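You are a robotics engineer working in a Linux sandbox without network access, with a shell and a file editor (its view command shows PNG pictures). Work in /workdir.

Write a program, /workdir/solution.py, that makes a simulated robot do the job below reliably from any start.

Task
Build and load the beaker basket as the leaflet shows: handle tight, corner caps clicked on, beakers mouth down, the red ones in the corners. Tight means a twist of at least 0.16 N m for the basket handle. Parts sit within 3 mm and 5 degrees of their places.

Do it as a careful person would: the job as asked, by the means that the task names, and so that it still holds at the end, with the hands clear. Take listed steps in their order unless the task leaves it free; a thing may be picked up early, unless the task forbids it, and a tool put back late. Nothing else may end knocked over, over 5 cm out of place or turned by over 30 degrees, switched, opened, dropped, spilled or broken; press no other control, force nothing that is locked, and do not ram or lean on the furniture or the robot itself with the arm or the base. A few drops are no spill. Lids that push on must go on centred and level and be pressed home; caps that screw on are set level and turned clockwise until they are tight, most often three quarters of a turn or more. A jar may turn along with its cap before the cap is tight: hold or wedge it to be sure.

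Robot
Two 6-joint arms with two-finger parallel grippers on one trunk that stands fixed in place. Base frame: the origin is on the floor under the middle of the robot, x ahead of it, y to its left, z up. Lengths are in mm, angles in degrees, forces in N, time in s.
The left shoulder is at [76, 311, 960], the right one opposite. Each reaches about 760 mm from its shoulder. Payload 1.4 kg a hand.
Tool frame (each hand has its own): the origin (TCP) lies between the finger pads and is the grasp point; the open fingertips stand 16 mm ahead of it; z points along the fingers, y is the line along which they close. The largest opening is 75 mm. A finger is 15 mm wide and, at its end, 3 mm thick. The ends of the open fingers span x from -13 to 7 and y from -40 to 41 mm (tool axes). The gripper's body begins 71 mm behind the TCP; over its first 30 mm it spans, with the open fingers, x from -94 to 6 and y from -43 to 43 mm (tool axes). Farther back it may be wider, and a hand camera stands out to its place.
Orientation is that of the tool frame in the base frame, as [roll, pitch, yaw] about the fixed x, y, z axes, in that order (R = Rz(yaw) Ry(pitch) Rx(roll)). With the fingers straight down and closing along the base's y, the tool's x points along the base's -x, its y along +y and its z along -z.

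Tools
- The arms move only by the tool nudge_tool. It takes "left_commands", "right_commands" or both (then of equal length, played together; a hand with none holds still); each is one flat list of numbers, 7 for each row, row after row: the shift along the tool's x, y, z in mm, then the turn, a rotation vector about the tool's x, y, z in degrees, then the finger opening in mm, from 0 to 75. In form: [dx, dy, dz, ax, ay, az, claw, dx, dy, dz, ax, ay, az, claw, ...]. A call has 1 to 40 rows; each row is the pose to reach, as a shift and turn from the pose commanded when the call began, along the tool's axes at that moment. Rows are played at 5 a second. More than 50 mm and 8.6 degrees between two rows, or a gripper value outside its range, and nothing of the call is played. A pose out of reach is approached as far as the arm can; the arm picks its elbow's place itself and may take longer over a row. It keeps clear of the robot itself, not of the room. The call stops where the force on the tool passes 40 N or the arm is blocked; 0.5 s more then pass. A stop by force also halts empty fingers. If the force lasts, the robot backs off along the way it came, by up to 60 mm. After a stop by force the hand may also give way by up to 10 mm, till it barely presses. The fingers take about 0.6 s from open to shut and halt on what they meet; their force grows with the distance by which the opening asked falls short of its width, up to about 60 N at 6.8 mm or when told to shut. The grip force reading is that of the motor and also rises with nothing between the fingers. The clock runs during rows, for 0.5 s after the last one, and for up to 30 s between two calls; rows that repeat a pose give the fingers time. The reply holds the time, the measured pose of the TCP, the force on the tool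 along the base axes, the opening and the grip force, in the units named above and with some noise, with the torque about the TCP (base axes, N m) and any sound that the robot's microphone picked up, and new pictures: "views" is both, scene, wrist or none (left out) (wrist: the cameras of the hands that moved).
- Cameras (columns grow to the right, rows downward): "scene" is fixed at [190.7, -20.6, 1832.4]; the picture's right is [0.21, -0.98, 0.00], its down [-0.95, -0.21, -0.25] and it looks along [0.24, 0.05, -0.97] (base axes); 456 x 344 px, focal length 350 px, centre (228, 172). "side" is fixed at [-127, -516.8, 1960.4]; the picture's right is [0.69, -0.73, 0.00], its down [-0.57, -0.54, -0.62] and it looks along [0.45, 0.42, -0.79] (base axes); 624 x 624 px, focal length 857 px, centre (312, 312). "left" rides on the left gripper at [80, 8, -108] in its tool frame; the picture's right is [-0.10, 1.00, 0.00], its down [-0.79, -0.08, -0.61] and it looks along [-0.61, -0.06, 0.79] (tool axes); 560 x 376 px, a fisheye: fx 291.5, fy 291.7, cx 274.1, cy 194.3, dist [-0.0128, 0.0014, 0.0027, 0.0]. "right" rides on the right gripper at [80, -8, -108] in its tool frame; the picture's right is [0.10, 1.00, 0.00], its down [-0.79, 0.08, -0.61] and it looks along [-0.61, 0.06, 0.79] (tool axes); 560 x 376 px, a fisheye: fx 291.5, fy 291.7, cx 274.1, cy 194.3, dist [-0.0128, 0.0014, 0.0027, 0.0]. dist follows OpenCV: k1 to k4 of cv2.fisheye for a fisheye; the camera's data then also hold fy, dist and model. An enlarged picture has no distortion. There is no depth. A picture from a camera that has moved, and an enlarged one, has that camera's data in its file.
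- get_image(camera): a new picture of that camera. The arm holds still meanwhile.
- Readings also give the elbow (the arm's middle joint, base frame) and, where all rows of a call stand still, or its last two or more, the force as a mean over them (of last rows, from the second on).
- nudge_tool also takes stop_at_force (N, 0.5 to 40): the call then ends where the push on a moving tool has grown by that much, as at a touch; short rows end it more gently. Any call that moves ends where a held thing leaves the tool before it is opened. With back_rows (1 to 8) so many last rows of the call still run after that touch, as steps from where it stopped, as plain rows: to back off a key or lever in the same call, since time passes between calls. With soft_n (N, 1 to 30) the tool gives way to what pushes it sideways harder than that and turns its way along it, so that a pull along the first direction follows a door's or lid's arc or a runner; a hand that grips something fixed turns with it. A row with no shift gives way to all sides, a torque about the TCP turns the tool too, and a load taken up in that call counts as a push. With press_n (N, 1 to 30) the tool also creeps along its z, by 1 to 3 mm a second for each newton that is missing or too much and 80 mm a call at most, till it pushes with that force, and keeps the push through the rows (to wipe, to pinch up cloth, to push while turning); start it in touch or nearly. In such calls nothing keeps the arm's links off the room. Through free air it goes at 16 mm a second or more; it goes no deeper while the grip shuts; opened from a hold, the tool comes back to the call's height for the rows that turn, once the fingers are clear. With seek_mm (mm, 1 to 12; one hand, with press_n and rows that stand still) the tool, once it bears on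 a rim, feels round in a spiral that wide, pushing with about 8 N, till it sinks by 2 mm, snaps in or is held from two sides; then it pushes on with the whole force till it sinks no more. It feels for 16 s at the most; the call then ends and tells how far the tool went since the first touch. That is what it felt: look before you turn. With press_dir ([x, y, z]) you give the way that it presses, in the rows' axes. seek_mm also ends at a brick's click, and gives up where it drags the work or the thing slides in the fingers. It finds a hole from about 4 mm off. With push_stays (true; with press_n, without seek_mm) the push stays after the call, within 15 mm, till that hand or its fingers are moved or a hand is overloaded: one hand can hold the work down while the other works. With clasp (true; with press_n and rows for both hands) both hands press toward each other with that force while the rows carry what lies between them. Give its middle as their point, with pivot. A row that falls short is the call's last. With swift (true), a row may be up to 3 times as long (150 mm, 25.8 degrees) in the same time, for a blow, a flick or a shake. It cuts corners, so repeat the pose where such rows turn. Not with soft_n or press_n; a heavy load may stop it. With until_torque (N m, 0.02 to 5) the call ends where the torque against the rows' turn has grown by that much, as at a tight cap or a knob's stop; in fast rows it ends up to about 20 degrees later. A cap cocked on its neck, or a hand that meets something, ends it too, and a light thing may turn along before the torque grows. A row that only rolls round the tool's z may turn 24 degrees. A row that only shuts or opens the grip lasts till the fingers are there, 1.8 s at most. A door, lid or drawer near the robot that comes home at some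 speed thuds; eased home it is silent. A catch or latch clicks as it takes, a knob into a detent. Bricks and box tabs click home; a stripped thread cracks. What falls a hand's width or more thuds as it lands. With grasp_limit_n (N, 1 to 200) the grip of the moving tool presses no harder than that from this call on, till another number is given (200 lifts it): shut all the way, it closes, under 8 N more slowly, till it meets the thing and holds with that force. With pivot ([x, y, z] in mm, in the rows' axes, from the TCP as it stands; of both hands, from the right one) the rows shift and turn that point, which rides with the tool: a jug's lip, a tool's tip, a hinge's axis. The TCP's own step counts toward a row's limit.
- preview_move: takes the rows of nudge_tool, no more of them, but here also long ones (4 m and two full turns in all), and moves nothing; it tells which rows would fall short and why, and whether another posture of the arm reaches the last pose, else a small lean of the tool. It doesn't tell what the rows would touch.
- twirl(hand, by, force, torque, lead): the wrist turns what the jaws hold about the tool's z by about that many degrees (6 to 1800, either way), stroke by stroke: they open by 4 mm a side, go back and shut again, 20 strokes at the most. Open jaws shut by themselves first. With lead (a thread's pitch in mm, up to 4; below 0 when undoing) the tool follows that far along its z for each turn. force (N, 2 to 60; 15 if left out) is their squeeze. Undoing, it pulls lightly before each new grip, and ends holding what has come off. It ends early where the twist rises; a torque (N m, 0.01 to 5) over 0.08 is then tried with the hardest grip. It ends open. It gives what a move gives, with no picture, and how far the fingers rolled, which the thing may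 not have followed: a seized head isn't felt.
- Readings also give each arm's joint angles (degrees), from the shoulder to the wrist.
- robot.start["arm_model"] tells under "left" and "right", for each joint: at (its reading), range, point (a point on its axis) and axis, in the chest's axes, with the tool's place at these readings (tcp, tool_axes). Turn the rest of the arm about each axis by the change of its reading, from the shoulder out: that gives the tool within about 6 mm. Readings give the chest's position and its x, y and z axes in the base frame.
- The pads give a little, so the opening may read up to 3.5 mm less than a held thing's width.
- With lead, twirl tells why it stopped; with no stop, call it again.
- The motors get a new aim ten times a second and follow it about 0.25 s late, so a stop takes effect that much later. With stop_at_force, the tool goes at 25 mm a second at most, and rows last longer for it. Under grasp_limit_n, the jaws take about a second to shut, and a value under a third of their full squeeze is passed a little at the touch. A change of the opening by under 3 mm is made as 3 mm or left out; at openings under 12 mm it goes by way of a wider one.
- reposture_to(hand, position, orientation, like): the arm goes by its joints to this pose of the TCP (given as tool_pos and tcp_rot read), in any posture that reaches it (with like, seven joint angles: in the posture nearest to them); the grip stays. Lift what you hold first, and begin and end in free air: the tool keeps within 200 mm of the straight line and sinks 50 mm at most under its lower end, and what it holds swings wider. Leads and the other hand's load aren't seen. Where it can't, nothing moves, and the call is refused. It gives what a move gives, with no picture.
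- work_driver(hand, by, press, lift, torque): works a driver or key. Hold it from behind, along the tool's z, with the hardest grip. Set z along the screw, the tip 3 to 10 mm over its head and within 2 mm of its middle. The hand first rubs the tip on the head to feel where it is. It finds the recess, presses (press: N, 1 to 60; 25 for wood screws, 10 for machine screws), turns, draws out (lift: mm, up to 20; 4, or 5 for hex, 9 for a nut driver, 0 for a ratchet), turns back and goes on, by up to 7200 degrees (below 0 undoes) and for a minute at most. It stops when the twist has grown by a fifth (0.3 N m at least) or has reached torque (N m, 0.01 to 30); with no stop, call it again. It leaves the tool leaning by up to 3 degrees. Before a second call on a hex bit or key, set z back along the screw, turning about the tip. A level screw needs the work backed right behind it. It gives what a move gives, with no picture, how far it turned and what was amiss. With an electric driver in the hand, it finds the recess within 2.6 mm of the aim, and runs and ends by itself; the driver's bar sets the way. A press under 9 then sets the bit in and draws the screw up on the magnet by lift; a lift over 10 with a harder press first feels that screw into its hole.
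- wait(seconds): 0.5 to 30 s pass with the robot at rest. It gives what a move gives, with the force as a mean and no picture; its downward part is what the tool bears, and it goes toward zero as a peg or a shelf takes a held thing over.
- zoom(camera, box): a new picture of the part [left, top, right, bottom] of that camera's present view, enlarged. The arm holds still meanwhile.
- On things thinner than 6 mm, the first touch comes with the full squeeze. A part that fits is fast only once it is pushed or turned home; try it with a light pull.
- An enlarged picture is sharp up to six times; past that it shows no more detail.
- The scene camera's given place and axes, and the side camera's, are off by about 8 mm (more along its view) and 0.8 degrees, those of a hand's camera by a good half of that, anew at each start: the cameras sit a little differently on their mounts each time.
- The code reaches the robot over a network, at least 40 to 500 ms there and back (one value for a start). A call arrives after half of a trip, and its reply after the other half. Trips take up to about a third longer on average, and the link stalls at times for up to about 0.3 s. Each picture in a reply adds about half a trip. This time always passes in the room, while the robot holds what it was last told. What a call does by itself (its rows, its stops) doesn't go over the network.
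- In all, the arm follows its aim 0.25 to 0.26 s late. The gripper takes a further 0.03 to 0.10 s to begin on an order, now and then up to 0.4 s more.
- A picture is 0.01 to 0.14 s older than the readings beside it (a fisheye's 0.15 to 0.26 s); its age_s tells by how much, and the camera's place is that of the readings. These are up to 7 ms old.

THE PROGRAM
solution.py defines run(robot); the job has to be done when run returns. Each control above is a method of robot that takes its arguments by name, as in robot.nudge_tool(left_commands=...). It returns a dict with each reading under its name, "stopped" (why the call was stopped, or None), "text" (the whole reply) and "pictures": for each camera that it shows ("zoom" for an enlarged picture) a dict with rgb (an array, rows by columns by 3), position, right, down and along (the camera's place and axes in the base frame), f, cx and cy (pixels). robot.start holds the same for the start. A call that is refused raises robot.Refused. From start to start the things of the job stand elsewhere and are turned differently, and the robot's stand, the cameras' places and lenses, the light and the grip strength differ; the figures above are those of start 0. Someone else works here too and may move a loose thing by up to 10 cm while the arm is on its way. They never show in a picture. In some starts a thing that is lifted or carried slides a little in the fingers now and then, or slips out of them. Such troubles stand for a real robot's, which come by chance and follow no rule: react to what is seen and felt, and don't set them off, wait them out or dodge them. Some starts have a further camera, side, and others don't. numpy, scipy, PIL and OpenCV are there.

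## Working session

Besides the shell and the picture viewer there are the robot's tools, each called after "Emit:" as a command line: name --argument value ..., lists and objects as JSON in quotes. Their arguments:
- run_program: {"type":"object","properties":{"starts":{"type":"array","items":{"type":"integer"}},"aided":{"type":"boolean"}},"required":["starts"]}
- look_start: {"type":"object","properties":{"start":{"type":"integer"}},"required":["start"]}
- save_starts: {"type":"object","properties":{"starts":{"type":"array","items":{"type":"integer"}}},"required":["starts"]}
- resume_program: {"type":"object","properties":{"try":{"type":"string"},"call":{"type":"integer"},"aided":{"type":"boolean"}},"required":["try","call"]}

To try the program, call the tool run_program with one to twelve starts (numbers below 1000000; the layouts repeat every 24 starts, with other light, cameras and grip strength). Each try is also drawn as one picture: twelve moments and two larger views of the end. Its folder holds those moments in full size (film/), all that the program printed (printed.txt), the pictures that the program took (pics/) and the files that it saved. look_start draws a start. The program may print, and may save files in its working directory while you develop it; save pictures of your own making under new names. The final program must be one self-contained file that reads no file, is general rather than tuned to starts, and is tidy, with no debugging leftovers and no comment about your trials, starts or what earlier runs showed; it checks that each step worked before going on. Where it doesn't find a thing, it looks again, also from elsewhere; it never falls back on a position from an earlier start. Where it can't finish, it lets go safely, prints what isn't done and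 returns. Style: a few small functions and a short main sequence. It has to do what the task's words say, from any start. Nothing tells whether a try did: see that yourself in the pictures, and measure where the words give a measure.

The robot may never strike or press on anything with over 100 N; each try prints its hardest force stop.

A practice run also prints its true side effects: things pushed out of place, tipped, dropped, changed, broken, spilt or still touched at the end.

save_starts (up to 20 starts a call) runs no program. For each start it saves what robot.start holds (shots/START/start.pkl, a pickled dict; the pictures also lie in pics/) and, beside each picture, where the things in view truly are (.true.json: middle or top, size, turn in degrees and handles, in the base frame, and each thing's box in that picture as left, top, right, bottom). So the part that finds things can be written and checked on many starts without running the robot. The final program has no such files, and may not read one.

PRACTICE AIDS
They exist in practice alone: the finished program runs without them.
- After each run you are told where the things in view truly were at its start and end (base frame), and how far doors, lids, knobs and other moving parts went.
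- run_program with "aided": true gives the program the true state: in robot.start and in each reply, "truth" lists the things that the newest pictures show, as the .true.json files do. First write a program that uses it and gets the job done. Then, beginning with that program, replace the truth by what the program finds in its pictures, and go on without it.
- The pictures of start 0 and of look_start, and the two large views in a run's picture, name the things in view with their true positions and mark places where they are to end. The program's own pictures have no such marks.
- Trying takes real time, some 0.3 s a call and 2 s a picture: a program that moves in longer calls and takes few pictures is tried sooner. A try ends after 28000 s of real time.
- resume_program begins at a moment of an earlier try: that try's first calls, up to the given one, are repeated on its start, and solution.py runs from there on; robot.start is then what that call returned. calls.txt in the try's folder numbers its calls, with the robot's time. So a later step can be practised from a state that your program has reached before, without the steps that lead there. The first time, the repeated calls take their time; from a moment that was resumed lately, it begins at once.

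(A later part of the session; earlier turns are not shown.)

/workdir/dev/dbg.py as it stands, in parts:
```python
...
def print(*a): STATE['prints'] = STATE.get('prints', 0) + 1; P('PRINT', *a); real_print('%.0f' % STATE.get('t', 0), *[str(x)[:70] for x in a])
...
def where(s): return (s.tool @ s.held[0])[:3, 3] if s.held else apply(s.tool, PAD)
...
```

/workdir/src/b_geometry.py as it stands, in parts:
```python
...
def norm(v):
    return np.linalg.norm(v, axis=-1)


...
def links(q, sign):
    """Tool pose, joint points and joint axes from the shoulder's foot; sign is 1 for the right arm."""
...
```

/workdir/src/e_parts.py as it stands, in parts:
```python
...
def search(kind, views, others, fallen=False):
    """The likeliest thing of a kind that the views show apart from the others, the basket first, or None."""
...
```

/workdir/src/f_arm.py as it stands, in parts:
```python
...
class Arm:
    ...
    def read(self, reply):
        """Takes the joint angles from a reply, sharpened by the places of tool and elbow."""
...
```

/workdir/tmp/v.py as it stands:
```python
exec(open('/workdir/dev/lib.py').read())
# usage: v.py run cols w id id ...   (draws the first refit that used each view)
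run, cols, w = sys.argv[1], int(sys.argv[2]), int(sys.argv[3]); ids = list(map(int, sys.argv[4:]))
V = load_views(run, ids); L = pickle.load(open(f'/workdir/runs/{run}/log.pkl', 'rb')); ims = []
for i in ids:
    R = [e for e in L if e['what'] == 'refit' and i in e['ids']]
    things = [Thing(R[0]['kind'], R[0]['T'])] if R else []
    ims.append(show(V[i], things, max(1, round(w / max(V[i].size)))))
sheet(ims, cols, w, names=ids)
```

```bash
cd /workdir && cat > tmp/k5.py <<'EOF'
import re,sys,glob
for d in sorted(glob.glob(f'runs/{sys.argv[1]}_*')):
    out=[];cur=None
    for l in open(d+'/out.txt'):
        if 'PLAN' in l:
            cur=None
            if 'PLAN green' in l and 'RELAY' not in l:
                m=re.search(r'\] +(right|left).*tilt (-?\d+)',l); cur=[m.group(1)[0]+m.group(2)+':']; out.append(cur)
        elif cur is not None:
            m=re.search(r'push \[.*?(-[\d.]+)\s*\] \[',l)
            if m: cur.append(str(int(-float(m.group(1))))+('*' if 'snap' in l else ''))
            elif 'STOP' in l: cur.append('B')
            elif 'heard' in l: cur.append('!')
            elif 'PRINT' in l: cur.append('P')
    print(d[9:], ' | '.join(' '.join(c)[:150] for c in out))
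EOF
python3 tmp/k5.py 023;  grep -vE "learn|stops so far" runs/023_start33/out.txt | awk '$1>1274 && $1<1420' | grep -vE "refit|align" | cut -c1-200 | awk '{$1=$1};1' | head -40
```

```text
start25 r40: 3 ! 12* | l30: ! 3* | r5: 3 ! 12* | r30: ! 3*
start26 r35: 3 ! 12* | l35: 3 12 ! 17* | r5: 3 ! 12* | r20: P | r20: 3 12 ! 17*
start27 r20: P | r20: 3 12 ! 17* | l25: P | l25: P | l25: P | l25: P | l25: P | l25: P | l25: P | l25: P | l25: P
start32 r25: 3 12 ! 17* | l20: 12 ! 17* | r5: 3 12 ! 17* | r20: 3 4 5 3 4 5 3 12 ! 17*
start33 r35: 3 12 17 22 B B 3 12 17 22 B B 3 12 17 22 B B 3 12 17 22 B B 3 12 17 22 B B P 3 12 17 22 B B 3 12 17 22 B B 3 12 17 22 B B 3 12 17 22 B B 3 12 17  | r35: 3 12 ! 17* | l25: 3 12 ! 17* | r5: 3 12 ! 17* | r30: 3 12 ! 17*
start35 r35: ! 3* | l35: 3 12 ! 17* | r5: ! 12* | l5: 3 12 ! 17*
start38 r35: 3 12 ! 17* | l35: 3 12 ! 17* | r5: 3 12 ! 17* | l10: 3 12 ! 17*
start39 r15: 3 12 ! 17* | l30: 3 12 ! 17* | r0: 3 12 ! 17* | r30: 3 12 ! 17*
start40 
start42 
start44 r35: ! 3* | l35: 3 ! 4* | r5: 12 ! 17* | r25: 3 ! 12*
start47 r15: 3 12 ! 17* | r30: 3 12 ! 17* | r0: 3 12 ! 17* | r25: 3 12 ! 17*
1276.2 line [ 85.08 -106.7 99.43] err [-1.78 -0.74 -9.28 -0.39 0.92 0.05]
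1284.8 line [-185.83 58.67 7.05] err [-0.86 -0.47 -0.62 0.01 0.01 0.16]
1286.4 line [-185.35 59.17 2.08] err [-0.38 0.03 3.41 0.06 -0.01 -0.01]
1288.5 grip (30.1,) 29.4 0.0
1290.5 line [-189.12 56.2 51.28] err [-1.79 -3.16 -4.97 -0.4 0.2 0.04]
1290.5 TRUE corner cap [-188. 59. 9.] yaw -160.0 tilt 7
1290.5 CHECKPOINT 852 5
1290.5 PLAN green [ 87.85 -104.73 50.01] right from [-188.35 60.09 9.01] tilt 35 cost 5.1 at [ 0. 0. 12.5] rooms [13.33 3.8 ] open 40.0 q [ 59. 39. 111. -6. 90. -1.] [ 23. 52. 71.
1300.1 line [-188.01 58.67 35.02] err [ 0.36 -0.89 -0.7 -0.1 0.17 -0.15]
1302.0 line [-189.56 56.32 10.65] err [-1.21 -3.24 -1.04 -0.6 0.54 -0.21]
1308.1 grip (0, 50) 18.6 51.9
1310.3 line [-188.98 57.93 56.14] err [-1.03 -1.43 -5.07 -0.51 0.26 0.06]
1318.4 line [ 89.23 -104.92 64.38] err [ 1.38 -0.2 0.38 -0.2 0.03 -0.25]
1322.7 line [ 88.64 -105.13 57.27] err [ 0.77 -0.41 3.27 0.14 -0.35 -0.1 ]
1327.5 push [-0. -0. -3.] [ 88.64 -105.13 57.27] -> [ 87.77 -105.51 51.4 ] F
1327.5 BASKET [-8.9 -1.1 -2.42] share 0.79 0.79 1
1331.3 push [ -0. -0. -12.] [ 87.14 -105.73 51.5 ] -> [ 87.72 -106.4 51.11] F
1334.7 KEY heard 'snap'
1334.7 push [ -0. -0. -17.] [ 87.72 -106.4 51.11] -> [ 87.11 -106.02 50.16] F snap
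1335.9 grip (29.7,) 29.4 0.2
1338.0 line [ 84.97 -105.18 99.89] err [-1.55 0.08 -6.99 -0.22 0.51 0.03]
1338.0 TRUE corner cap [ 87. -105. 60.] yaw -180.0 tilt 0
1338.0 CHECKPOINT 884 6
1338.0 PLAN green [95.23 94.59 49.99] left from [-155.44 11.41 9.8 ] tilt 25 cost 4.4 at [ 0. 0. 12.5] rooms [13.32 4.33] open 40.0 q [ 44. 26. 129. -4. 91. 3.] [19. 53. 65. 33. 98. 17.
1356.7 line [-150.57 14.22 36.84] err [ 3.7 3.45 -0.63 0.13 -0.3 0.14]
1363.2 line [-149.29 15.07 36.82] err [ 4.95 4.33 -0.65 0.04 -0.26 0.48]
1364.8 line [-150.75 13.89 36.99] err [ 3.5 3.13 -0.49 0.01 -0.22 0.38]
1370.1 line [-149.5 16.04 12.62] err [ 4.72 5.31 -0.84 0.25 -0.16 0.63]
1371.8 line [-150.16 15.13 12.83] err [ 4.08 4.38 -0.65 0.17 -0.04 0.47]
1378.5 line [-149.47 15.44 12.86] err [ 4.77 4.7 -0.61 0.15 -0.13 0.48]
1380.1 line [-150.48 14.57 13.09] err [ 3.78 3.81 -0.39 0.1 -0.1 0.27]
1385.0 line [-149.94 14.96 13.18] err [ 4.31 4.21 -0.28 0.25 -0.23 0.35]
1386.2 grip (0, 50) 18.6 51.9
1388.7 line [-148.86 19.39 58.52] err [ 1.42 3.79 -4.44 0.51 -0.03 -0.25]
1396.4 line [100.48 97.18 68.43] err [ 5.2 2.59 4.49 0.06 -0.51 0.13]
1411.6 line [101.23 96.3 58.99] err [ 5.92 1.78 5.05 -0.33 -0.68 0.45]
1414.4 line [102.7 96.9 65.07] err [ 1.42 0.25 -1.92 0.03 -0.15 0.06]
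1416.1 line [97.68 98.55 59.91] err [ 4.9 5.48 -4.03 0.39 -0.11 0.64]
1417.7 line [96.14 97.31 60.04] err [ 3.38 4.2 -3.94 0.32 0.03 0.47]
```

```bash
cd /workdir && cat tmp/c1.py; grep -vE "learn|stops so far" runs/023_start33/out.txt | awk '$1>680 && $1<742' | cut -c1-230 | awk '{$1=$1};1' | tail -22; python3 tmp/c1.py 023_start33 180 181 182 183
```

```text
exec(open('/workdir/dev/lib.py').read())
run = sys.argv[1]; ids = list(map(int, sys.argv[2:]))
V = load_views(run, ids); L = pickle.load(open(f'/workdir/runs/{run}/log.pkl', 'rb')); ims = []
for i in ids:
    R = [e for e in L if e['what'] == 'refit' and i in e['ids']][0]; v = V[i]
    th = Thing(R['kind'], R['T']); c = v.px(th.centre); k = 4 if th.radius < 20 else 2; h = int((th.radius + 18) * v.scale(th.centre))
    M = np.array([[k, 0, -k * (c[0] - h)], [0, k, -k * (c[1] - h)]], float)
    im = cv2.warpAffine(((v.rgb[..., ::-1] / 255.) ** .5 * 255).astype('u1'), M, (2 * h * k, 2 * h * k), flags=cv2.INTER_CUBIC)
    B = [Thing(*o) for o in R['others'] if o[0] == 'basket'][0]
    for P, col in ((outline(th, v)[0], (255, 0, 255)), (apply(B.pose, BASKET_EDGES[:, :3]), (0, 255, 255))):
        if col[0] == 0: P = P[norm(P - th.centre) < 30]
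        for u in v.px(P): cv2.circle(im, tuple(((u - c + h) * k).round().astype(int)), 2, col, -1)
    print(i, v.f, v.scale(th.centre), unit(th.centre - v.eye), norm(th.centre - v.eye))
    ims.append(im[::-1, ::-1])
sheet(ims, 3, 520, names=ids)
692.0 grip (55,) 55.0 0.1
694.2 line [ -4.98 0.69 141.82] err [-1.49 0.22 -5.07 0.25 0.41 -0.02]
694.2 CHECKPOINT 485 5
694.2 PLAN green [ 97.03 -99.84 50. ] right from [-185.26 57.9 9.27] tilt 35 cost 5.2 at [ 0. 0. 12.5] rooms [13.33 3.96] open 40.0 q [ 58. 39. 111. -6. 90. -1.] [ 23. 55. 66. 24. 81. -14.]
712.0 BASKET [-3.79 0.33 -0.11] share 0.76 0.76 1
712.0 refit green [150, 151, 152] 0.72 131 at [-184.97 59.14 9.17] moved [ 0.29 1.24 -0.11 -0.02 -0.15 0.03]
714.9 line [-184.74 58.8 36.09] err [ 0.22 -0.34 -0.08 0.02 0.18 -0.06]
714.9 align 1 calls [ -0.16 -0.03 -22.07] -> [-0.22 0.34 0.08 -0.02 -0.18 0.06]
716.7 line [-185.51 57.93 11.51] err [-0.55 -1.21 -0.65 -0.17 0.04 -0.16]
716.7 align 0 calls [0.55 1.21 0.65] -> [ 0.55 1.21 0.65 0.17 -0.04 0.16]
718.0 grip (0, 50) 18.6 52.2
720.2 line [-186.29 56.98 56.62] err [-1.52 -2.09 -5.03 -0.34 0.26 0.08]
725.6 refit green [153, 154, 155] 0.71 68 at [ 94.74 -104.81 89.45] moved [ 0.97 -0.08 1.82 0. 0. 0. ]
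725.6 refit green [153, 154, 155] 0.60 68 at [ 95.72 -103.87 87.56] moved [ 1.91 0.82 -0.47 -6.83 8.71 -0.06]
728.3 line [ 96.09 -101. 62.92] err [ 0.07 -1.14 -1.08 -0.07 -0.07 -0.29]
731.5 align 3 calls [ 1.37 5. -15.95] -> [-0.74 -0.23 0.44 -0.39 0.19 0.07]
731.5 refit green [156, 157, 158] 0.73 64 at [ 95.43 -99.22 72.39] moved [ 0.14 -0.13 -0.18 0.01 -0.01 -0. ]
731.5 refit green [156, 157, 158] 0.65 66 at [ 95.52 -98.93 72.25] moved [ 0.23 0.16 -0.32 0.22 -0.13 -0.02]
733.9 line [ 96.52 -99.23 52.9 ] err [ 0.51 0.64 -1.1 0. -0.19 0.06]
738.8 push [-0. -0. -3.] [ 96.52 -99.23 52.9 ] -> [ 96.65 -99.6 51.3 ] F
738.8 refit green [159, 160, 161] 0.80 66 at [ 96.27 -100.2 60.95] moved [-0.33 -0.25 0.09 0.02 -0.02 -0. ]
738.8 refit green [159, 160, 161] 0.82 67 at [ 95.98 -100.42 61.21] moved [-0.63 -0.48 0.33 1.19 -1.24 0.02]
180 540.4 3.6593754933562024 [ 0.72  0.61 -0.33] 147.88134264048324
181 1085.0 0.9786308273350037 [ 0.45 -0.08 -0.89] 1118.585218844447
182 1930.0 2.1727051867272382 [-0.11  0.74 -0.67] 912.3815933683508
183 542.3 3.670087331188 [ 0.71  0.62 -0.33] 147.96338989843
```

View /workdir/tmp/a.png

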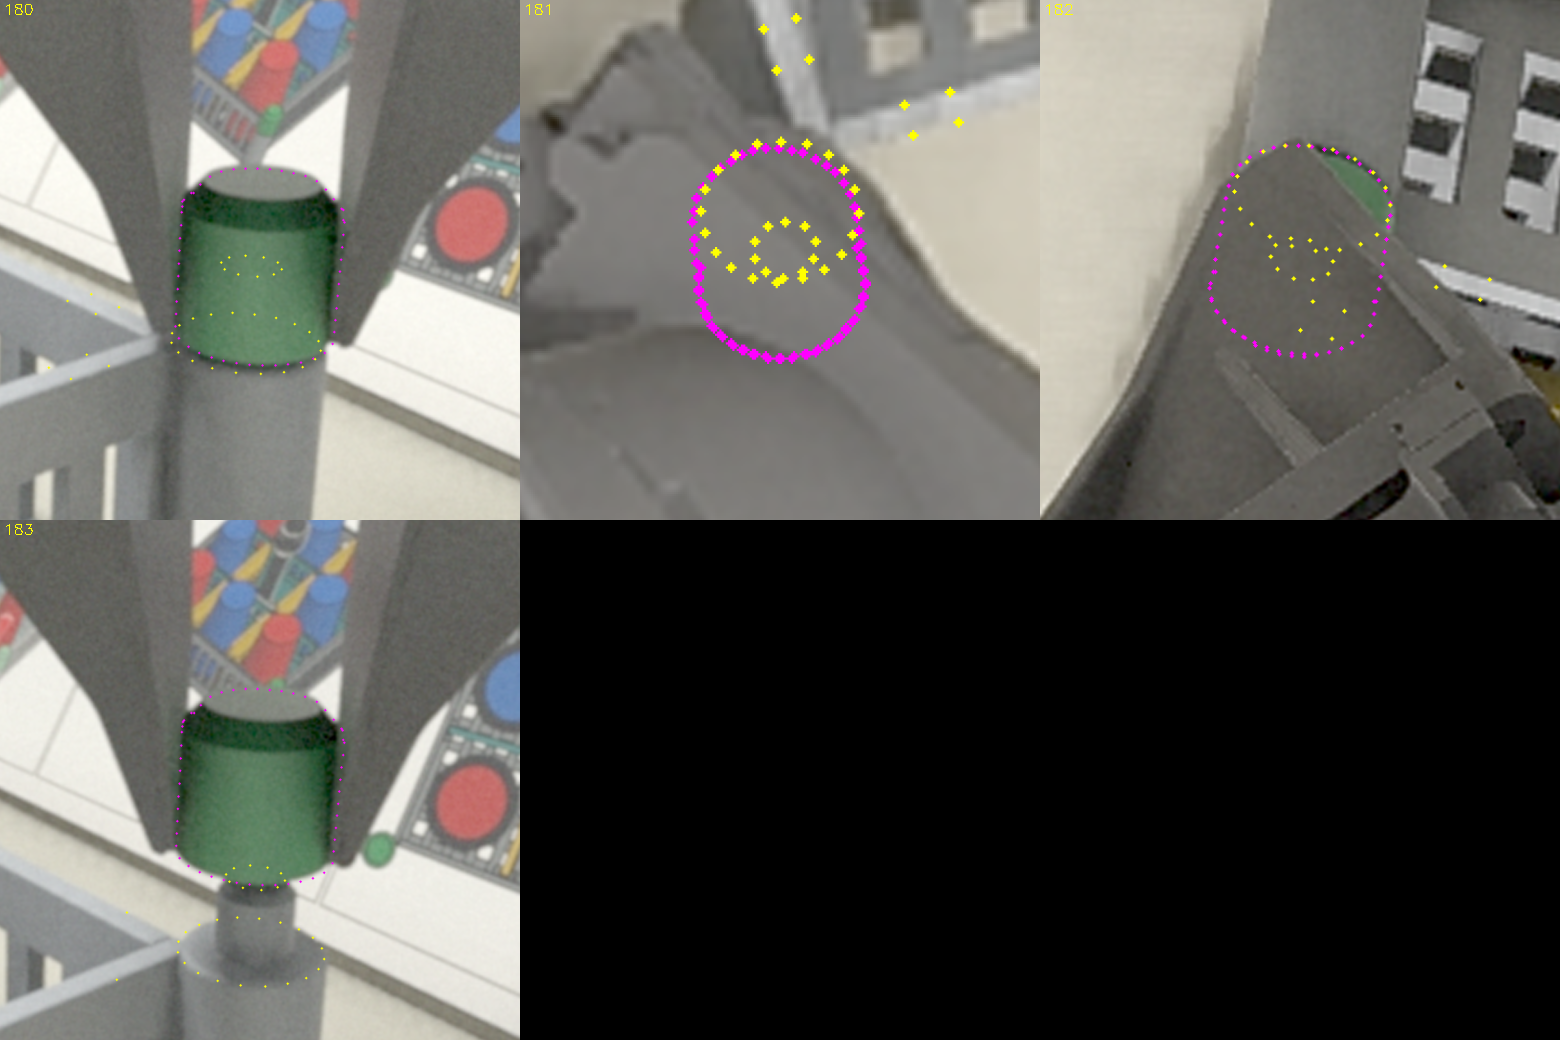

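```bash
cd /workdir && grep -vE "learn|stops so far" runs/023_start33/out.txt | awk '$1>2055 && $1<2116' | cut -c1-230 | awk '{$1=$1};1' | head -40; python3 - <<'EOF'
import pickle, numpy as np
np.set_printoptions(precision=2, suppress=True, linewidth=200)
L=[e for e in pickle.load(open('runs/023_start33/log.pkl','rb')) if e['what']=='send' and e['side']=='left']
for e in L[::25]: print(e['t'], e['fr'][0], e['fr'][1])
for e in L:
    if 1350<e['t']<1366: print(e['t'], len(e['c']), 'ask', e['c'][-1]-e['q0'], 'lead', e['c'][-2]-e['c'][-1], 'got', e['q']-e['q0'])
EOF
```

```text
2056.5 refit red [471, 472, 473] 0.73 100 at [ 49.44 -62.99 42.85] moved [ 0.56 1.41 -0. 0.16 0.04 0.04]
2056.5 OFF red [-0.47 2.55 0.85] tilt 0.9
2056.5 refit blue [471, 472, 473] 0.63 120 at [52.09 -2.29 43.32] moved [ 0.26 -0.11 0.34 -0.02 0.09 0.01]
2056.5 SITS blue [0.6 1.27 1.32] tilt 0.7
2056.5 refit red [471, 472, 473] 0.72 119 at [53.06 57.15 42.8 ] moved [ 0.29 0.13 0.23 -0.09 0.02 0.02]
2056.5 SITS red [-0. -1.27 0.8 ] tilt 1.3
2056.5 refit blue [471, 472, 473] 0.57 122 at [-11.51 -64.89 43.5 ] moved [ 0.23 0.43 0.54 0.07 0.11 -0.04]
2056.5 SITS blue [ 0.56 -0.93 1.49] tilt 1.4
2056.5 refit blue [471, 472, 473] 0.65 110 at [-8.11 59.91 43.12] moved [ 0.5 0.03 0.72 -0.09 0.08 0.02]
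2056.5 SITS blue [ 0.8 -0.08 1.12] tilt 1.6
2056.5 refit red [471, 472, 473] 0.72 136 at [-71.98 -61.7 42.98] moved [ 1.19 0.09 0.76 -0.16 0.05 0.03]
2056.5 OFF red [2.08 0.69 0.98] tilt 0.4
2056.5 refit blue [471, 472, 473] 0.51 128 at [-72.09 -1.17 43.35] moved [ 0.62 -1.23 0.56 0.11 0.12 -0.01]
2056.5 SITS blue [ 0.39 -0.77 1.35] tilt 1.1
2056.5 refit red [471, 472, 473] 0.71 122 at [-69.91 62.56 42.77] moved [ 0.59 0.67 0.23 -0.04 0.03 0.01]
2056.5 SITS red [0.98 0.98 0.77] tilt 0.9
2056.5 CHECKPOINT 1407 9
2056.5 PLAN red [ 49.91 -65.54 6.01] left from [-71.98 -61.7 42.98] tilt 45 cost 19.6 at [ 0. 0. 63.] rooms [6.21 0.14] open 53.0 q [ 41. 28. 119. -16. 84. -7.] [ 27. 54. 70. 21. 56. -43.]
2082.6 BASKET [-10.5 -1.99 -1.46] share 0.59 0.59 26
2082.6 refit red [474, 475, 476] 0.79 110 at [-73.43 -61.59 42.62] moved [-1.45 0.1 -0.36 0.1 -0.18 0.22]
2086.1 line [-68.71 -58.98 94.29] err [ 4.68 2.66 0.72 0.26 -0.55 0.6 ]
2089.3 align 3 calls [ -8.42 -4.1 -22.78] -> [-0.34 -0.99 0.69 0.28 -0.73 0.49]
2091.3 line [-69.84 -59.21 70.87] err [ 3.57 2.41 1.25 -0.02 -0.14 0.34]
2093.0 align 1 calls [-3.59 -2.38 -1.25] -> [-1.34 -0.18 -1.71 0.65 -0.37 0.52]
2095.2 grip (0, 18) 36.8 15.6
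2097.7 line [-74.98 -58.48 59.86] err [-2.23 2.73 -8.72 0.67 0.5 -0.04]
2102.3 BASKET [-10.5 -1.99 -1.46] share 0.63 0.63 26
2102.3 refit red [477, 478, 479] 0.68 196 at [ 54.32 -65.24 114.54] moved [ 0.56 -1.49 -0.88 -0.11 -0.03 -0. ]
2102.3 refit red [477, 478, 479] 0.69 192 at [ 54.43 -65.57 114.49] moved [ 0.68 -1.82 -0.92 -0.42 -0.45 0.11]
2105.5 line [ 56.75 -70.33 78.8 ] err [ 6.61 -4.57 11.04 -1.31 -1.14 -0.24]
2107.1 line [ 56.58 -69.98 78.46] err [ 6.45 -4.23 10.68 -1.24 -1.15 -0.2 ]
2107.1 PRINT Trying again: something is in the way of the hand
2108.7 line [ 57.11 -69.45 91.09] err [ 0.53 0.54 0.37 -0. -0.02 -0.01]
2110.6 BASKET [-10.5 -1.99 -1.46] share 0.62 0.62 26
2110.6 refit red [480, 481, 482] 0.76 200 at [ 52. -65.72 114.72] moved [ 0.02 -0.29 -0.02 0.02 -0.03 0. ]
2110.6 refit red [480, 481, 482] 0.76 199 at [ 52.02 -65.78 114.7 ] moved [ 0.05 -0.35 -0.03 0.12 -0.23 0.05]
2113.8 line [ 54.4 -66.62 78.49] err [ 4.32 -1. 10.56 -0.42 -0.95 0.06]
2115.4 line [ 55.65 -67.12 78.29] err [ 5.54 -1.47 10.41 -0.58 -1.13 0.06]
2115.4 PRINT Trying again: something is in the way of the hand
55.8 [0.45 1.3  0.8  0.9  0.8  0.8 ] [0.45 1.5  1.   1.2  0.8  0.8 ]
221.2 [0.47 1.11 0.8  0.72 0.89 0.86] [0.6  1.49 0.86 1.11 0.98 0.9 ]
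477.2 [0.48 1.07 0.79 0.6  0.89 0.88] [0.61 1.41 0.64 1.11 0.98 0.93]
517.8 [0.48 1.07 0.79 0.62 0.89 0.86] [0.61 1.41 0.73 1.11 0.98 0.93]
564.4 [0.48 1.07 0.79 0.7  0.89 0.96] [0.61 1.41 0.92 1.11 0.98 0.93]
605.4 [0.48 1.07 0.79 0.71 0.89 0.98] [0.61 1.41 0.8  1.11 0.98 0.93]
652.0 [0.48 1.07 0.79 0.55 0.89 0.9 ] [0.61 1.41 0.65 1.11 0.98 0.93]
689.6 [0.48 1.07 0.79 0.49 0.89 0.89] [0.61 1.41 0.52 1.11 0.98 0.93]
1388.7 [0.48 1.02 0.78 0.49 0.89 0.89] [0.66 1.36 0.52 1.07 0.98 0.98]
1446.1 [0.48 1.06 0.78 0.49 0.89 0.89] [0.66 1.36 0.52 1.07 0.98 0.98]
1595.4 [0.54 1.01 0.85 0.6  0.89 0.87] [0.68 1.33 0.52 1.27 0.98 0.98]
1657.8 [0.54 0.94 0.97 0.6  0.89 0.91] [0.62 1.48 0.52 1.28 0.98 0.98]
1714.5 [0.54 0.85 1.05 0.6  0.89 0.91] [0.56 1.59 0.52 1.2  0.98 0.98]
1775.9 [0.54 0.79 1.05 0.6  0.89 0.91] [0.56 1.59 0.52 1.14 0.98 0.98]
1829.1 [0.54 0.77 1.05 0.6  0.89 0.91] [0.56 1.67 0.52 1.03 0.98 0.85]
1891.2 [0.54 0.82 1.05 0.6  0.89 0.91] [0.56 1.67 0.52 0.96 0.98 0.85]
1995.8 [0.6  0.89 1.07 0.6  0.89 0.96] [0.67 1.59 0.46 1.06 0.98 0.93]
2082.6 [0.6  0.85 1.07 0.67 0.89 0.96] [0.74 1.48 0.46 0.99 0.98 0.95]
2155.5 [0.6  0.99 1.07 0.67 0.89 0.96] [0.74 1.48 0.46 1.31 0.98 0.95]
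2211.4 [0.6  0.97 1.07 0.82 0.89 0.96] [0.74 1.48 0.46 1.68 0.98 0.95]
1353.7 24 ask [ 83.63  12.3   28.13 -67.5    1.35  42.88] lead [ 0.    1.07  0.   -1.11  0.    0.  ] got [ 82.83  12.5   28.1  -67.68   1.89  41.89]
1356.7 6 ask [ 0.96  3.19  1.28 -4.43 -0.52  1.04] lead [ 0.48  1.02  0.78 -1.07 -0.98  0.89] got [ 0.26  3.29  1.4  -4.8  -0.5   0.4 ]
1358.3 5 ask [ 0.    0.    0.    0.   -1.56  0.3 ] lead [ 0.    0.    0.    0.   -0.98  0.89] got [-0.36  0.01  0.03 -0.11 -1.4  -0.  ]
1360.0 5 ask [ 0.    0.    0.    0.22 -0.74  0.47] lead [ 0.    0.    0.    0.49 -0.98  0.89] got [-0.23 -0.06  0.03 -0.   -0.52  0.11]
1361.6 5 ask [ 0.    0.    0.    0.33 -0.64  0.  ] lead [ 0.    0.    0.    0.49 -0.98  0.  ] got [-0.22  0.04 -0.02 -0.   -0.39 -0.1 ]
1363.2 5 ask [ 1.38 -0.09 -0.16  0.48  2.27  0.63] lead [ 0.48 -1.36 -0.52  0.49  0.89  0.89] got [ 0.54  0.07 -0.12  0.1   2.29  0.1 ]
1364.8 5 ask [ 0.97 -0.15 -0.05  0.38  0.01  0.54] lead [ 0.48 -1.36  0.    0.49  0.    0.89] got [ 0.29 -0.08  0.05  0.03  0.03  0.19]
```

```bash
cd /workdir && cat > tmp/f5.py <<'EOF'
exec(open('dev/lib.py').read())
def samples(run, side):
    out=[]
    for e in pickle.load(open(f'runs/{run}/log.pkl','rb')):
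        if e['what']!='send' or e['side']!=side or len(e['c'])<5: continue
        c=e['c']
        if np.abs(c[-2]-c[-3]).max()>1e-9 or np.abs(c[-1]-c[-2]).max()>3.1: continue
        lead=c[-2]-c[-1]; moved=e['q']-e['q0']
        out.append((e['t'],e['q'],lead,c[-2]-e['q'],moved,c[-1]-e['q0'],e['claw']==0, len(c)))
    return out
if __name__=='__main__':
  for run in sys.argv[1:]:
    for side,sg in (('right',1),('left',-1)):
        S=samples(run,side); q=np.array([s[1] for s in S]); lead=np.array([s[2] for s in S]); need=np.array([s[3] for s in S]); mv=np.array([s[4] for s in S])
        reach=norm(links(q,sg)[1][:,4,:2]); print(run,side,len(S))
        for j in range(6):
            row=f'  j{j+1}'
            for way in (1,-1):
                ok=(lead[:,j]*way>0)&(mv[:,j]*way>.5)
                x=q[:,0] if j==0 else reach if j<3 else q[:,j]
                edges=[-60,-20,15,35,80] if j==0 else [0,260,330,400,600] if j<3 else [-90,0,25,50,90] if j==3 else [0,60,90,120,180] if j==4 else [-120,-40,0,40,120]
                row+=' |'+''.join(' %5.2f~%.2f(%3d)'%(np.median(v),1.5*np.median(np.abs(v-np.median(v))),len(v)) if len(v:=need[ok&(x>a)&(x<=b),j])>2 else ' '*16 for a,b in zip(edges,edges[1:]))
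            print(row)
EOF
python3 tmp/f5.py 023_start33 023_start25 023_start35
```

```text
023_start33 right 276
  j1 |                                  0.48~0.09(  7)  0.52~0.03(  8) | -0.49~0.06(  8)                                 -0.52~0.01(  3)
  j2 |                                  1.29~0.27(  3)  1.47~0.27( 74) |                 -1.12~0.16(  8) -1.41~0.11(  4) -1.75~0.14( 38)
  j3 |                  0.69~0.30(  8)  1.18~0.03(  3)  0.74~0.28( 49) |                                                 -1.34~0.31( 52)
  j4 |                  1.40~0.30( 24)  1.09~0.47( 22)  0.70~0.13( 16) | -1.26~0.26( 12) -1.17~0.35( 38) -1.04~0.37( 30) -0.71~0.14( 10)
  j5 |                  0.67~0.17( 14)  0.70~0.20( 12)                 | -1.16~0.05(  3) -0.83~0.17( 10) -0.84~0.35(  6)                
  j6 |  0.58~0.10(  4)  0.52~0.15(  9)  0.60~0.14(  6)  0.58~0.20(  6) | -0.51~0.10(  8) -0.75~0.13(  6) -0.38~0.04(  5)                
023_start33 left 323
  j1 |                  0.72~0.06(  4)  0.50~0.06( 15)  0.99~0.37(  9) | -0.79~0.14(  8) -0.51~0.13(  4)                 -0.32~0.29(  3)
  j2 |                  0.69~0.07(  4)  0.87~0.17( 18)  0.93~0.31( 55) |                 -1.30~0.15( 13) -2.09~0.21( 12) -2.17~0.53( 20)
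  j3 |                  0.96~0.25( 13)  1.31~0.20( 18)  1.58~0.56( 33) |                 -0.90~0.29(  4) -0.90~0.27(  9) -0.38~0.72( 36)
  j4 |  1.29~0.18(  6)  0.64~0.18( 10)  0.50~0.41( 44)  0.36~0.36( 39) | -1.08~0.28( 11) -1.13~0.28( 20) -1.15~0.48( 42) -0.75~0.26( 16)
  j5 |                  0.52~0.17( 18)  0.77~0.22( 34)                 | -0.53~0.27(  4) -1.18~0.20( 45) -1.11~0.22( 20)                
  j6 |  0.78~0.19(  6)  0.96~0.22( 12)  0.82~0.23( 14)  0.88~0.21( 13) | -0.81~0.24(  3) -0.77~0.47( 14) -0.39~0.23( 11) -0.61~0.09(  6)
023_start25 right 140
  j1 |                                  0.36~0.04(  6)  0.48~0.09(  5) | -0.66~0.14(  7) -0.41~0.08(  3) -0.49~0.11(  4) -0.46~0.01(  3)
  j2 |                                  1.00~0.08(  9)  1.29~0.27( 42) |                 -1.08~0.20(  9) -1.42~0.08(  4) -1.80~0.21( 18)
  j3 |                  1.10~0.20(  8)  0.90~0.23(  9)  0.92~0.28( 27) |                                 -0.92~0.05(  4) -1.08~0.36( 24)
  j4 |  0.88~0.00(  3)                  0.62~0.43( 19)  0.42~0.11( 15) | -1.58~0.23( 11) -1.18~0.28( 11) -1.10~0.35( 24) -0.79~0.17(  9)
  j5 |                  0.97~0.49(  3)  0.68~0.18( 14)                 |                 -0.86~0.19(  8) -0.87~0.18(  9)                
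  j6 |  0.61~0.14(  7)  0.59~0.05(  3)  0.59~0.17( 21)  0.92~0.13(  5) | -0.67~0.16(  9) -1.04~0.15(  7) -0.61~0.18( 14)                
023_start25 left 189
  j1 |                  0.51~0.04(  3)                  0.51~0.05( 15) | -0.51~0.05(  6) -0.58~0.11(  5)                 -0.48~0.01(  4)
  j2 |                  0.71~0.05(  4)  0.93~0.10(  7)  1.23~0.17( 54) |                 -1.17~0.12( 12) -1.52~0.10(  5) -1.68~0.27( 22)
  j3 |                  0.62~0.29( 13)  0.65~0.23(  7)  0.74~0.26( 32) |                 -1.52~0.00(  3) -1.42~0.18(  5) -1.29~0.53( 35)
  j4 |                  1.48~0.14(  6)  1.21~0.44( 27)  0.76~0.42( 18) |                 -0.91~0.22( 32) -0.96~0.39( 38) -0.68~0.14(  7)
  j5 |                  0.80~0.17(  9)  0.85~0.10( 23)                 |                 -0.72~0.13( 12) -0.83~0.12( 11)                
  j6 |                  0.79~0.09(  5)  0.87~0.15( 12)  1.03~0.14( 12) | -0.86~0.04(  4) -0.66~0.16(  8) -0.73~0.02(  4) -0.61~0.01(  3)
023_start35 right 192
  j1 |                  0.49~0.09(  5)  0.48~0.12( 10)  0.45~0.09(  5) | -0.39~0.11( 13) -0.51~0.03(  3) -0.42~0.03(  4)                
  j2 |                  0.83~0.04(  3)  1.20~0.09(  9)  1.31~0.24( 53) |                 -1.19~0.14( 16) -1.40~0.12(  4) -1.75~0.13( 24)
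  j3 |                  0.81~0.11( 16)  0.66~0.13(  6)  0.86~0.35( 31) |                 -1.17~0.12(  3) -1.25~0.22(  5) -1.20~0.35( 35)
  j4 |                                  1.07~0.27( 22)  0.80~0.22( 24) | -1.49~0.46(  9) -1.36~0.20(  8) -1.08~0.34( 43) -0.83~0.22( 14)
  j5 |                  0.83~0.11(  9)  0.76~0.13( 14)                 | -1.12~0.02(  3) -0.70~0.16( 16) -0.69~0.31(  9)                
  j6 |  0.54~0.05(  3)  0.64~0.14(  6)  0.55~0.23( 10)  0.77~0.10(  8) | -0.48~0.12( 12) -0.70~0.10(  4) -0.64~0.19(  6)                
023_start35 left 193
  j1 |                  0.52~0.04(  5)                  0.52~0.06( 17) | -0.75~0.15( 10) -0.69~0.17(  3)                                
  j2 |                                  1.02~0.18(  8)  1.10~0.17( 64) |                 -1.28~0.24( 12) -1.49~0.29(  7) -1.93~0.18( 21)
  j3 |                  0.86~0.24( 11)  1.07~0.18(  9)  1.21~0.26( 30) |                 -0.64~0.60(  3) -1.02~0.17(  4) -0.63~0.34( 40)
  j4 |                  0.73~0.40(  6)  0.61~0.26( 26)  0.60~0.16( 25) |                 -1.67~0.30( 30) -1.58~0.28( 27) -0.97~0.12(  8)
  j5 |                  0.71~0.18( 10)  0.74~0.17( 23)                 |                 -0.70~0.19( 18) -0.80~0.04(  5)                
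  j6 |                  0.62~0.13(  8)  0.73~0.11( 14)  0.91~0.05( 13) |                 -0.93~0.27( 16) -0.61~0.07(  4)                
```

```bash
cd /workdir && cat > tmp/f6.py <<'EOF'
import sys; args=sys.argv; sys.argv=sys.argv[:1]
src=open('tmp/f5.py').read(); exec(src[:src.index("if __name__")])
import glob
D=[samples(r[5:],s) for r in sorted(glob.glob('runs/023_*'))+sorted(glob.glob('runs/021_*')) for s in ('right','left')]
pickle.dump(D,open('tmp/fr.pkl','wb'))
EOF
python3 tmp/f6.py; cat > tmp/f7.py <<'EOF'
exec(open('dev/lib.py').read())
D=pickle.load(open('tmp/fr.pkl','rb'))
def ev(sig,base,k,least,clip=.8,decay=1.):
    E=[];E0=[]
    F=np.array([[.5, 1.15, .9, .8, .75, .7], [.5, 1.55, 1.1, 1.1, .8, .7]])
    for S in D:
        Q=np.zeros((0,6)); W=np.zeros((0,6)); N=np.zeros((0,6))
        for t,q,lead,need,mv,ask,held,n in S:
            way=np.sign(lead)*(np.abs(ask)>least)*(ask*lead>0)
            w=(base+k*np.exp(-(norm((Q-q)/sig)**2)/2)*decay**np.arange(len(Q))[::-1])[:,None]*(W==way)
            prior=np.where(way>0,F[0],F[1]); pred=(prior+(w*N).sum(0))/(1+w.sum(0))
            r=need*way-pred
            big=(way!=0)&(np.abs(ask)>.7)
            E.append(np.where(big,r,np.nan)); E0.append(np.where(big,(need-lead)*way,np.nan))
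            Q=np.vstack([Q,q]); W=np.vstack([W,way]); N=np.vstack([N,pred+np.clip(r,-clip,clip)])
    f=lambda E:np.sqrt(np.nanmean(np.clip(E,-1,1)**2,0))
    return f(E0),f(E)
print(ev(np.full(6,30.),1,0,.7))
for sig in (10,20,35):
  for base,k in ((.05,1),(.1,3),(.02,2)):
    for decay in (1,.97): print(sig,base,k,decay,ev(np.array([1,1,1,1,2,2])*sig,base,k,.7,decay=decay)[1].round(3))
print(ev(np.array([1,1,1,1,2,2])*20,.05,1,.3)[1].round(3))
EOF
python3 tmp/f7.py
```

```text
(array([0.15, 0.41, 0.38, 0.38, 0.27, 0.19]), array([0.15, 0.35, 0.36, 0.37, 0.26, 0.19]))
10 0.05 1 1 [0.14 0.29 0.34 0.34 0.24 0.19]
10 0.05 1 0.97 [0.14 0.3  0.35 0.34 0.24 0.19]
10 0.1 3 1 [0.13 0.28 0.34 0.33 0.23 0.18]
10 0.1 3 0.97 [0.13 0.29 0.34 0.33 0.23 0.18]
10 0.02 2 1 [0.13 0.27 0.34 0.33 0.23 0.18]
10 0.02 2 0.97 [0.13 0.28 0.34 0.33 0.24 0.19]
20 0.05 1 1 [0.14 0.28 0.35 0.34 0.23 0.18]
20 0.05 1 0.97 [0.14 0.29 0.34 0.33 0.24 0.19]
20 0.1 3 1 [0.13 0.28 0.35 0.33 0.23 0.18]
20 0.1 3 0.97 [0.13 0.28 0.34 0.33 0.23 0.18]
20 0.02 2 1 [0.13 0.27 0.34 0.33 0.23 0.18]
20 0.02 2 0.97 [0.13 0.27 0.34 0.32 0.23 0.18]
35 0.05 1 1 [0.14 0.29 0.35 0.34 0.24 0.18]
35 0.05 1 0.97 [0.14 0.29 0.34 0.34 0.23 0.18]
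35 0.1 3 1 [0.13 0.29 0.35 0.34 0.23 0.18]
35 0.1 3 0.97 [0.13 0.29 0.34 0.33 0.23 0.18]
35 0.02 2 1 [0.13 0.29 0.35 0.34 0.23 0.18]
35 0.02 2 0.97 [0.13 0.28 0.34 0.33 0.23 0.18]
[0.13 0.28 0.35 0.34 0.23 0.19]
```

```bash
cd /workdir && ls runs/023_start25 | grep -v "^ck"; ls runs/023_start25/film | head -30; grep -vE "learn|stops so far" runs/023_start47/out.txt | awk '$1>975 && $1<1150' | cut -c1-330 | awk '{$1=$1};1' | grep -vE "align" | head -60
```

```text
calls.txt
film
film.png
log.pkl
out.txt
pics
printed.txt
solution.py
views.pkl
00_0s.png
01_88s.png
02_198s.png
03_363s.png
04_578s.png
05_637s.png
06_730s.png
07_835s.png
08_1018s.png
09_1133s.png
10_1239s.png
11_1350s.png
975.9 refit blue [273, 274, 275] 0.80 155 at [ -1.43 61.39 103.69] moved [-0.09 0.1 0.23 -0.01 -0.05 -0. ]
975.9 refit blue [273, 274, 275] 0.80 155 at [ -1.5 61.45 103.75] moved [-0.16 0.15 0.29 -0.02 -0.34 -0.11]
978.8 line [-2.32 63.21 9.21] err [-0.45 1.75 -1.78 0.3 0.2 0.2 ]
980.4 refit blue [276, 277, 278] 0.70 79 at [-2.72 61.56 45.55] moved [-0.53 0.35 0.74 -0.05 -0.04 -0. ]
980.4 refit blue [276, 277, 278] 0.73 79 at [-2.67 61.47 45.64] moved [-0.49 0.27 0.81 -0.64 -0.75 0. ]
981.9 grip (48.9,) 48.6 0.0
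983.9 line [ -3.28 61.65 110.88] err [-0.74 -0.01 -4.03 0.24 0.18 -0.1 ]
983.9 refit blue [279, 280, 281] 0.69 101 at [-2.57 61.6 43.04] moved [ 0.16 0.04 1.04 -0.04 -0.04 0.07]
983.9 SITS blue [-0.68 0.14 1.04] tilt 0.3
983.9 TRUE juice beaker [-2. 61. 42.] yaw 82.0 tilt 180
983.9 CHECKPOINT 759 14
983.9 PLAN red [-63.88 -62.54 6. ] left from [ 41.08 253.62 37.33] tilt 35 cost 4.7 at [ 0. 0. 63.] rooms [13.64 7.03] open 60.0 q [ 20. 29. 113. 4. 90. 2.] [56. 51. 72. 23. 93. 8.]
988.8 BASKET [-1.88 -0.54 0. ] share 0.65 0.65 26
988.8 refit red [282, 283, 284] 0.94 162 at [ 40.64 254.65 37.24] moved [-0.44 1.03 -0.09 -0.03 0.03 -0.09]
992.4 line [ 39.16 254.55 86.2 ] err [-1.49 -0.09 -2.03 0.09 0.53 -0.12]
996.0 line [ 38.96 254.61 62.59] err [-1.69 -0.04 -1.63 0.13 0.44 -0.14]
1000.2 grip (0, 18) 36.7 14.7
1002.5 STOP left stopped in row 8 (left hand): the held thing left the tool; the commanded pose is now the measured one [-0.4, 0.3, -0.8] [-0.02, -0.03, -0.03] 21.8
1003.3 PRINT Trying again: stopped in row 8 (left hand): the held thing left the tool; the commanded pose is now the measured one
1005.3 line [ 38.3 255.69 87.98] err [-1.11 -0.17 -2.12 0.02 0.03 -0.15]
1010.3 BASKET [-1.88 -0.54 0. ] share 0.63 0.63 26
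1010.3 refit red [285, 286, 287] 0.07 154 at [-69.52 -63.14 106. ] moved [-0.02 -0.01 0.1 -0.01 -0.01 -0. ]
1010.3 refit red [285, 286, 287] 0.06 151 at [-69.44 -63.25 105.49] moved [ 0.05 -0.1 -0.41 1.87 1.63 -0.01]
1010.3 PRINT Setback: the red beaker is not seen in the hand
1013.3 grip (12.0,) 12.0 0.0
1038.4 refit red [288, 289, 290, 291, 292, 293] 0.01 204 at [-63.88 -62.54 42. ] moved [ 0. 0. 0. -0. 0. -0.]
1038.4 seek False [294, 295, 296, 297, 298, 299] [('red', 148, 236, 37), ('red', 30, 350, 36), ('blu', 128, 158, 37)]
1038.4 CHECKPOINT 791 14
1038.4 PLAN red [-63.88 -62.54 6. ] left from [ 30.15 350.18 36.11] tilt 35 cost 4.7 at [ 0. 0. 63.] rooms [13.62 7.03] open 60.0 q [ 8. 23. 122. -0. 88. 0.] [56. 51. 72. 22. 93. 7.]
1045.9 BASKET [-1.88 -0.54 0. ] share 0.64 0.64 26
1045.9 refit red [300, 301, 302] 0.29 136 at [ 32.23 348.74 36.27] moved [ 2.08 -1.44 0.17 0.02 -0.07 0.08]
1045.9 PRINT Setback: the red beaker is not where it was
1049.2 line [ 27.69 351. 117.09] err [-0.68 0.18 -1.08 -0.02 -0.1 0.02]
1070.8 refit red [303, 304, 305, 306, 307, 308] 0.01 208 at [-63.88 -62.54 42. ] moved [ 0. 0. 0. -0. 0. -0.]
1070.8 seek False [309, 310, 311, 312, 313, 314] [('red', 148, 235, 37), ('blu', 128, 157, 37)]
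1070.8 seek True [('red', 148, 235, 38), ('blu', 128, 157, 37), ('red', 44, 356, 22)]
1070.8 CHECKPOINT 813 14
1070.8 PLAN red [-63.88 -62.54 6. ] left from [147.5 235.21 37.71] tilt 35 cost 4.7 at [ 0. 0. 63.] rooms [13.66 7.03] open 60.0 q [18. 49. 77. 19. 88. 0.] [56. 51. 72. 22. 93. 7.]
1080.5 refit red [315, 316, 317] 0.86 173 at [146.5 237.13 36.64] moved [-1.02 1.92 -1.07 0.01 -0.06 0.55]
1083.0 line [146.37 236.42 88.16] err [-0.13 -0.72 0.51 0.09 0.05 -0.26]
1084.8 line [145.22 237.07 62.96] err [-1.28 -0.07 -0.67 -0.14 0.33 0.08]
1087.3 grip (0, 18) 36.9 15.0
1089.5 STOP left stopped in row 7 (left hand): the held thing left the tool; the commanded pose is now the measured one [-0.3, 0.2, -0.4] [0.0, -0.04, 0.0] 22.4
1090.2 PRINT Trying again: stopped in row 7 (left hand): the held thing left the tool; the commanded pose is now the measured one
1092.2 line [143.09 236.66 84.69] err [-1.55 0.13 -5.47 0.23 0.51 -0.01]
1097.6 BASKET [-1.88 -0.54 0. ] share 0.63 0.63 26
1097.6 refit red [318, 319, 320] 0.06 154 at [-68.26 -64.55 108.51] moved [ 0.04 -0.07 0.18 0.01 0.01 -0. ]
1097.6 refit red [318, 319, 320] 0.06 153 at [-68.26 -64.55 109. ] moved [ 0.03 -0.06 0.68 -1.21 -1.09 0.01]
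1097.6 PRINT Setback: the red beaker is not seen in the hand
1100.2 grip (12.0,) 12.0 0.1
1125.4 refit red [321, 322, 323, 324, 325, 326] 0.01 212 at [-63.88 -62.54 42. ] moved [ 0. 0. 0. -0. 0. -0.]
1125.4 seek False [327, 328, 329, 330, 331, 332] [('blu', 124, 153, 36)]
1125.4 seek True [('blu', 124, 153, 36), ('red', 44, 356, 21), ('red', 166, 177, 22)]
1125.4 CHECKPOINT 845 14
1125.4 PRINT Setback: no way to bring a red beaker to its place
1147.7 refit red [333, 334, 335, 336, 337, 338] 0.01 189 at [-63.88 -62.54 42. ] moved [ 0. 0. 0. -0. 0. -0.]
1147.7 seek False [339, 340, 341, 342, 343, 344] [('blu', 124, 153, 36)]
1147.7 seek True [('blu', 124, 153, 36), ('red', 45, 356, 22), ('red', 166, 177, 21)]
1147.7 CHECKPOINT 859 14
1147.7 PRINT Setback: no way to bring a red beaker to its place
```

```bash
cd /workdir && for d in runs/020_* runs/021_* runs/023_*; do awk -v d=${d:5} '/PLAN/{p=$0} /grip \(0/{g=$0} /STOP.*left the tool/{print d, substr(p,1,150); print "     ", g, "|", substr($0,1,60), $NF}' $d/out.txt; done | awk '{$1=$1};1'; cat runs/021_*/out.txt runs/023_*/out.txt | grep -E "PLAN (red|blue)" | grep -oE "at \[ 0\. +0\. +[0-9.]+\]" | sort | uniq -c; grep -E "PLAN (red|blue)|grip \(0, 18" runs/023_start47/out.txt | cut -c1-170
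```

```text
020_start2 883.9 PLAN red [ 63.73 -61.1 6. ] right from [ 65.99 -62.62 42.83] tilt 30 cost 5.9 at [ 0. 0. 58.] rooms [5.51 3.83] open 53.0 q [ 21. 54.
893.3 grip (0, 18) 37.6 14.2 | 896.2 STOP right stopped in row 6 (right hand): the held th 6.2
020_start5 2173.3 PLAN red [64.15 66.22 6. ] right from [-59.52 160.12 37.8 ] tilt 35 cost 5.0 at [ 0. 0. 58.] rooms [13. 4.09] open 60.0 q [47. 46. 84.
2197.5 grip (0, 18) 37.7 15.9 | 2200.3 STOP right stopped in row 8 (right hand): the held th 13.7
021_start4 1019.1 PLAN blue [54.92 -0.42 6. ] left from [-34.44 294.91 36.09] tilt 30 cost 6.6 at [ 0. 0. 58.] rooms [13.09 1.75] open 60.0 q [ -5. 24. 12
1041.5 grip (0, 18) 39.8 14.5 | 1064.0 STOP left stopped in row 9 (left hand): the held thin 9.5
023_start47 983.9 PLAN red [-63.88 -62.54 6. ] left from [ 41.08 253.62 37.33] tilt 35 cost 4.7 at [ 0. 0. 63.] rooms [13.64 7.03] open 60.0 q [ 20. 29.
1000.2 grip (0, 18) 36.7 14.7 | 1002.5 STOP left stopped in row 8 (left hand): the held thin 21.8
023_start47 1070.8 PLAN red [-63.88 -62.54 6. ] left from [147.5 235.21 37.71] tilt 35 cost 4.7 at [ 0. 0. 63.] rooms [13.66 7.03] open 60.0 q [18. 49. 77
1087.3 grip (0, 18) 36.9 15.0 | 1089.5 STOP left stopped in row 7 (left hand): the held thin 22.4
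    100 at [ 0.  0. 58.]
     77 at [ 0.  0. 63.]
 753.6 PLAN red [ 60.12 -62.53   6.  ]  right from [-100.4   165.34   37.5 ] tilt 15 cost 3.6 at [ 0.  0. 58.] rooms [13.21  4.73] open 60.0 q [51. 43. 83. 39. 90.  5.] [
 773.2   grip (0, 18) 39.0 14.6
 798.4 PLAN blue [60.12 -0.53  6.  ]  right from [-143.83  266.86   36.89] tilt 20 cost 4.0 at [ 0.  0. 63.] rooms [13.39  6.43] open 60.0 q [62. 52. 66. 42. 90.  6.] [ 2
 818.0   grip (0, 18) 37.4 15.4
 840.6 PLAN red [60.11 61.47  6.  ]  right from [-29.49 176.55  38.17] tilt 20 cost 3.5 at [ 0.  0. 58.] rooms [13.2   5.76] open 60.0 q [46. 51. 69. 40. 88. -0.] [29. 51
 857.2   grip (0, 18) 38.7 15.0
 879.9 PLAN blue [ -1.88 -62.54   6.  ]  right from [ 44.54 186.39  37.34] tilt 30 cost 4.6 at [ 0.  0. 63.] rooms [13.68  7.21] open 60.0 q [41. 57. 61. 33. 91.  5.] [ 1
 894.8   grip (0, 18) 37.4 14.4
 916.7 PLAN blue [ -1.88 -62.54   6.  ]  right from [ -0.62 -64.61  42.55] tilt 20 cost 4.5 at [ 0.  0. 63.] rooms [7.25 6.7 ] open 53.0 q [ 17.  29. 105.  27.  82. -18.]
 927.8   grip (0, 18) 37.7 14.9
 948.0 PLAN blue [-1.89 61.46  6.  ]  left from [-41.45 282.79  37.51] tilt 25 cost 3.9 at [ 0.  0. 63.] rooms [13.72  7.56] open 60.0 q [ 20.  19. 124.  12.  90.   2.] [
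 967.3   grip (0, 18) 37.7 14.3
 983.9 PLAN red [-63.88 -62.54   6.  ]  left from [ 41.08 253.62  37.33] tilt 35 cost 4.7 at [ 0.  0. 63.] rooms [13.64  7.03] open 60.0 q [ 20.  29. 113.   4.  90.   2.]
1000.2   grip (0, 18) 36.7 14.7
1038.4 PLAN red [-63.88 -62.54   6.  ]  left from [ 30.15 350.18  36.11] tilt 35 cost 4.7 at [ 0.  0. 63.] rooms [13.62  7.03] open 60.0 q [  8.  23. 122.  -0.  88.   0.]
1070.8 PLAN red [-63.88 -62.54   6.  ]  left from [147.5  235.21  37.71] tilt 35 cost 4.7 at [ 0.  0. 63.] rooms [13.66  7.03] open 60.0 q [18. 49. 77. 19. 88.  0.] [56. 
1087.3   grip (0, 18) 36.9 15.0
```

```bash
cd /workdir && python3 tmp/v.py 023_start47 3 520 282 284 273 285 287 315
```

```text
(no output)
```

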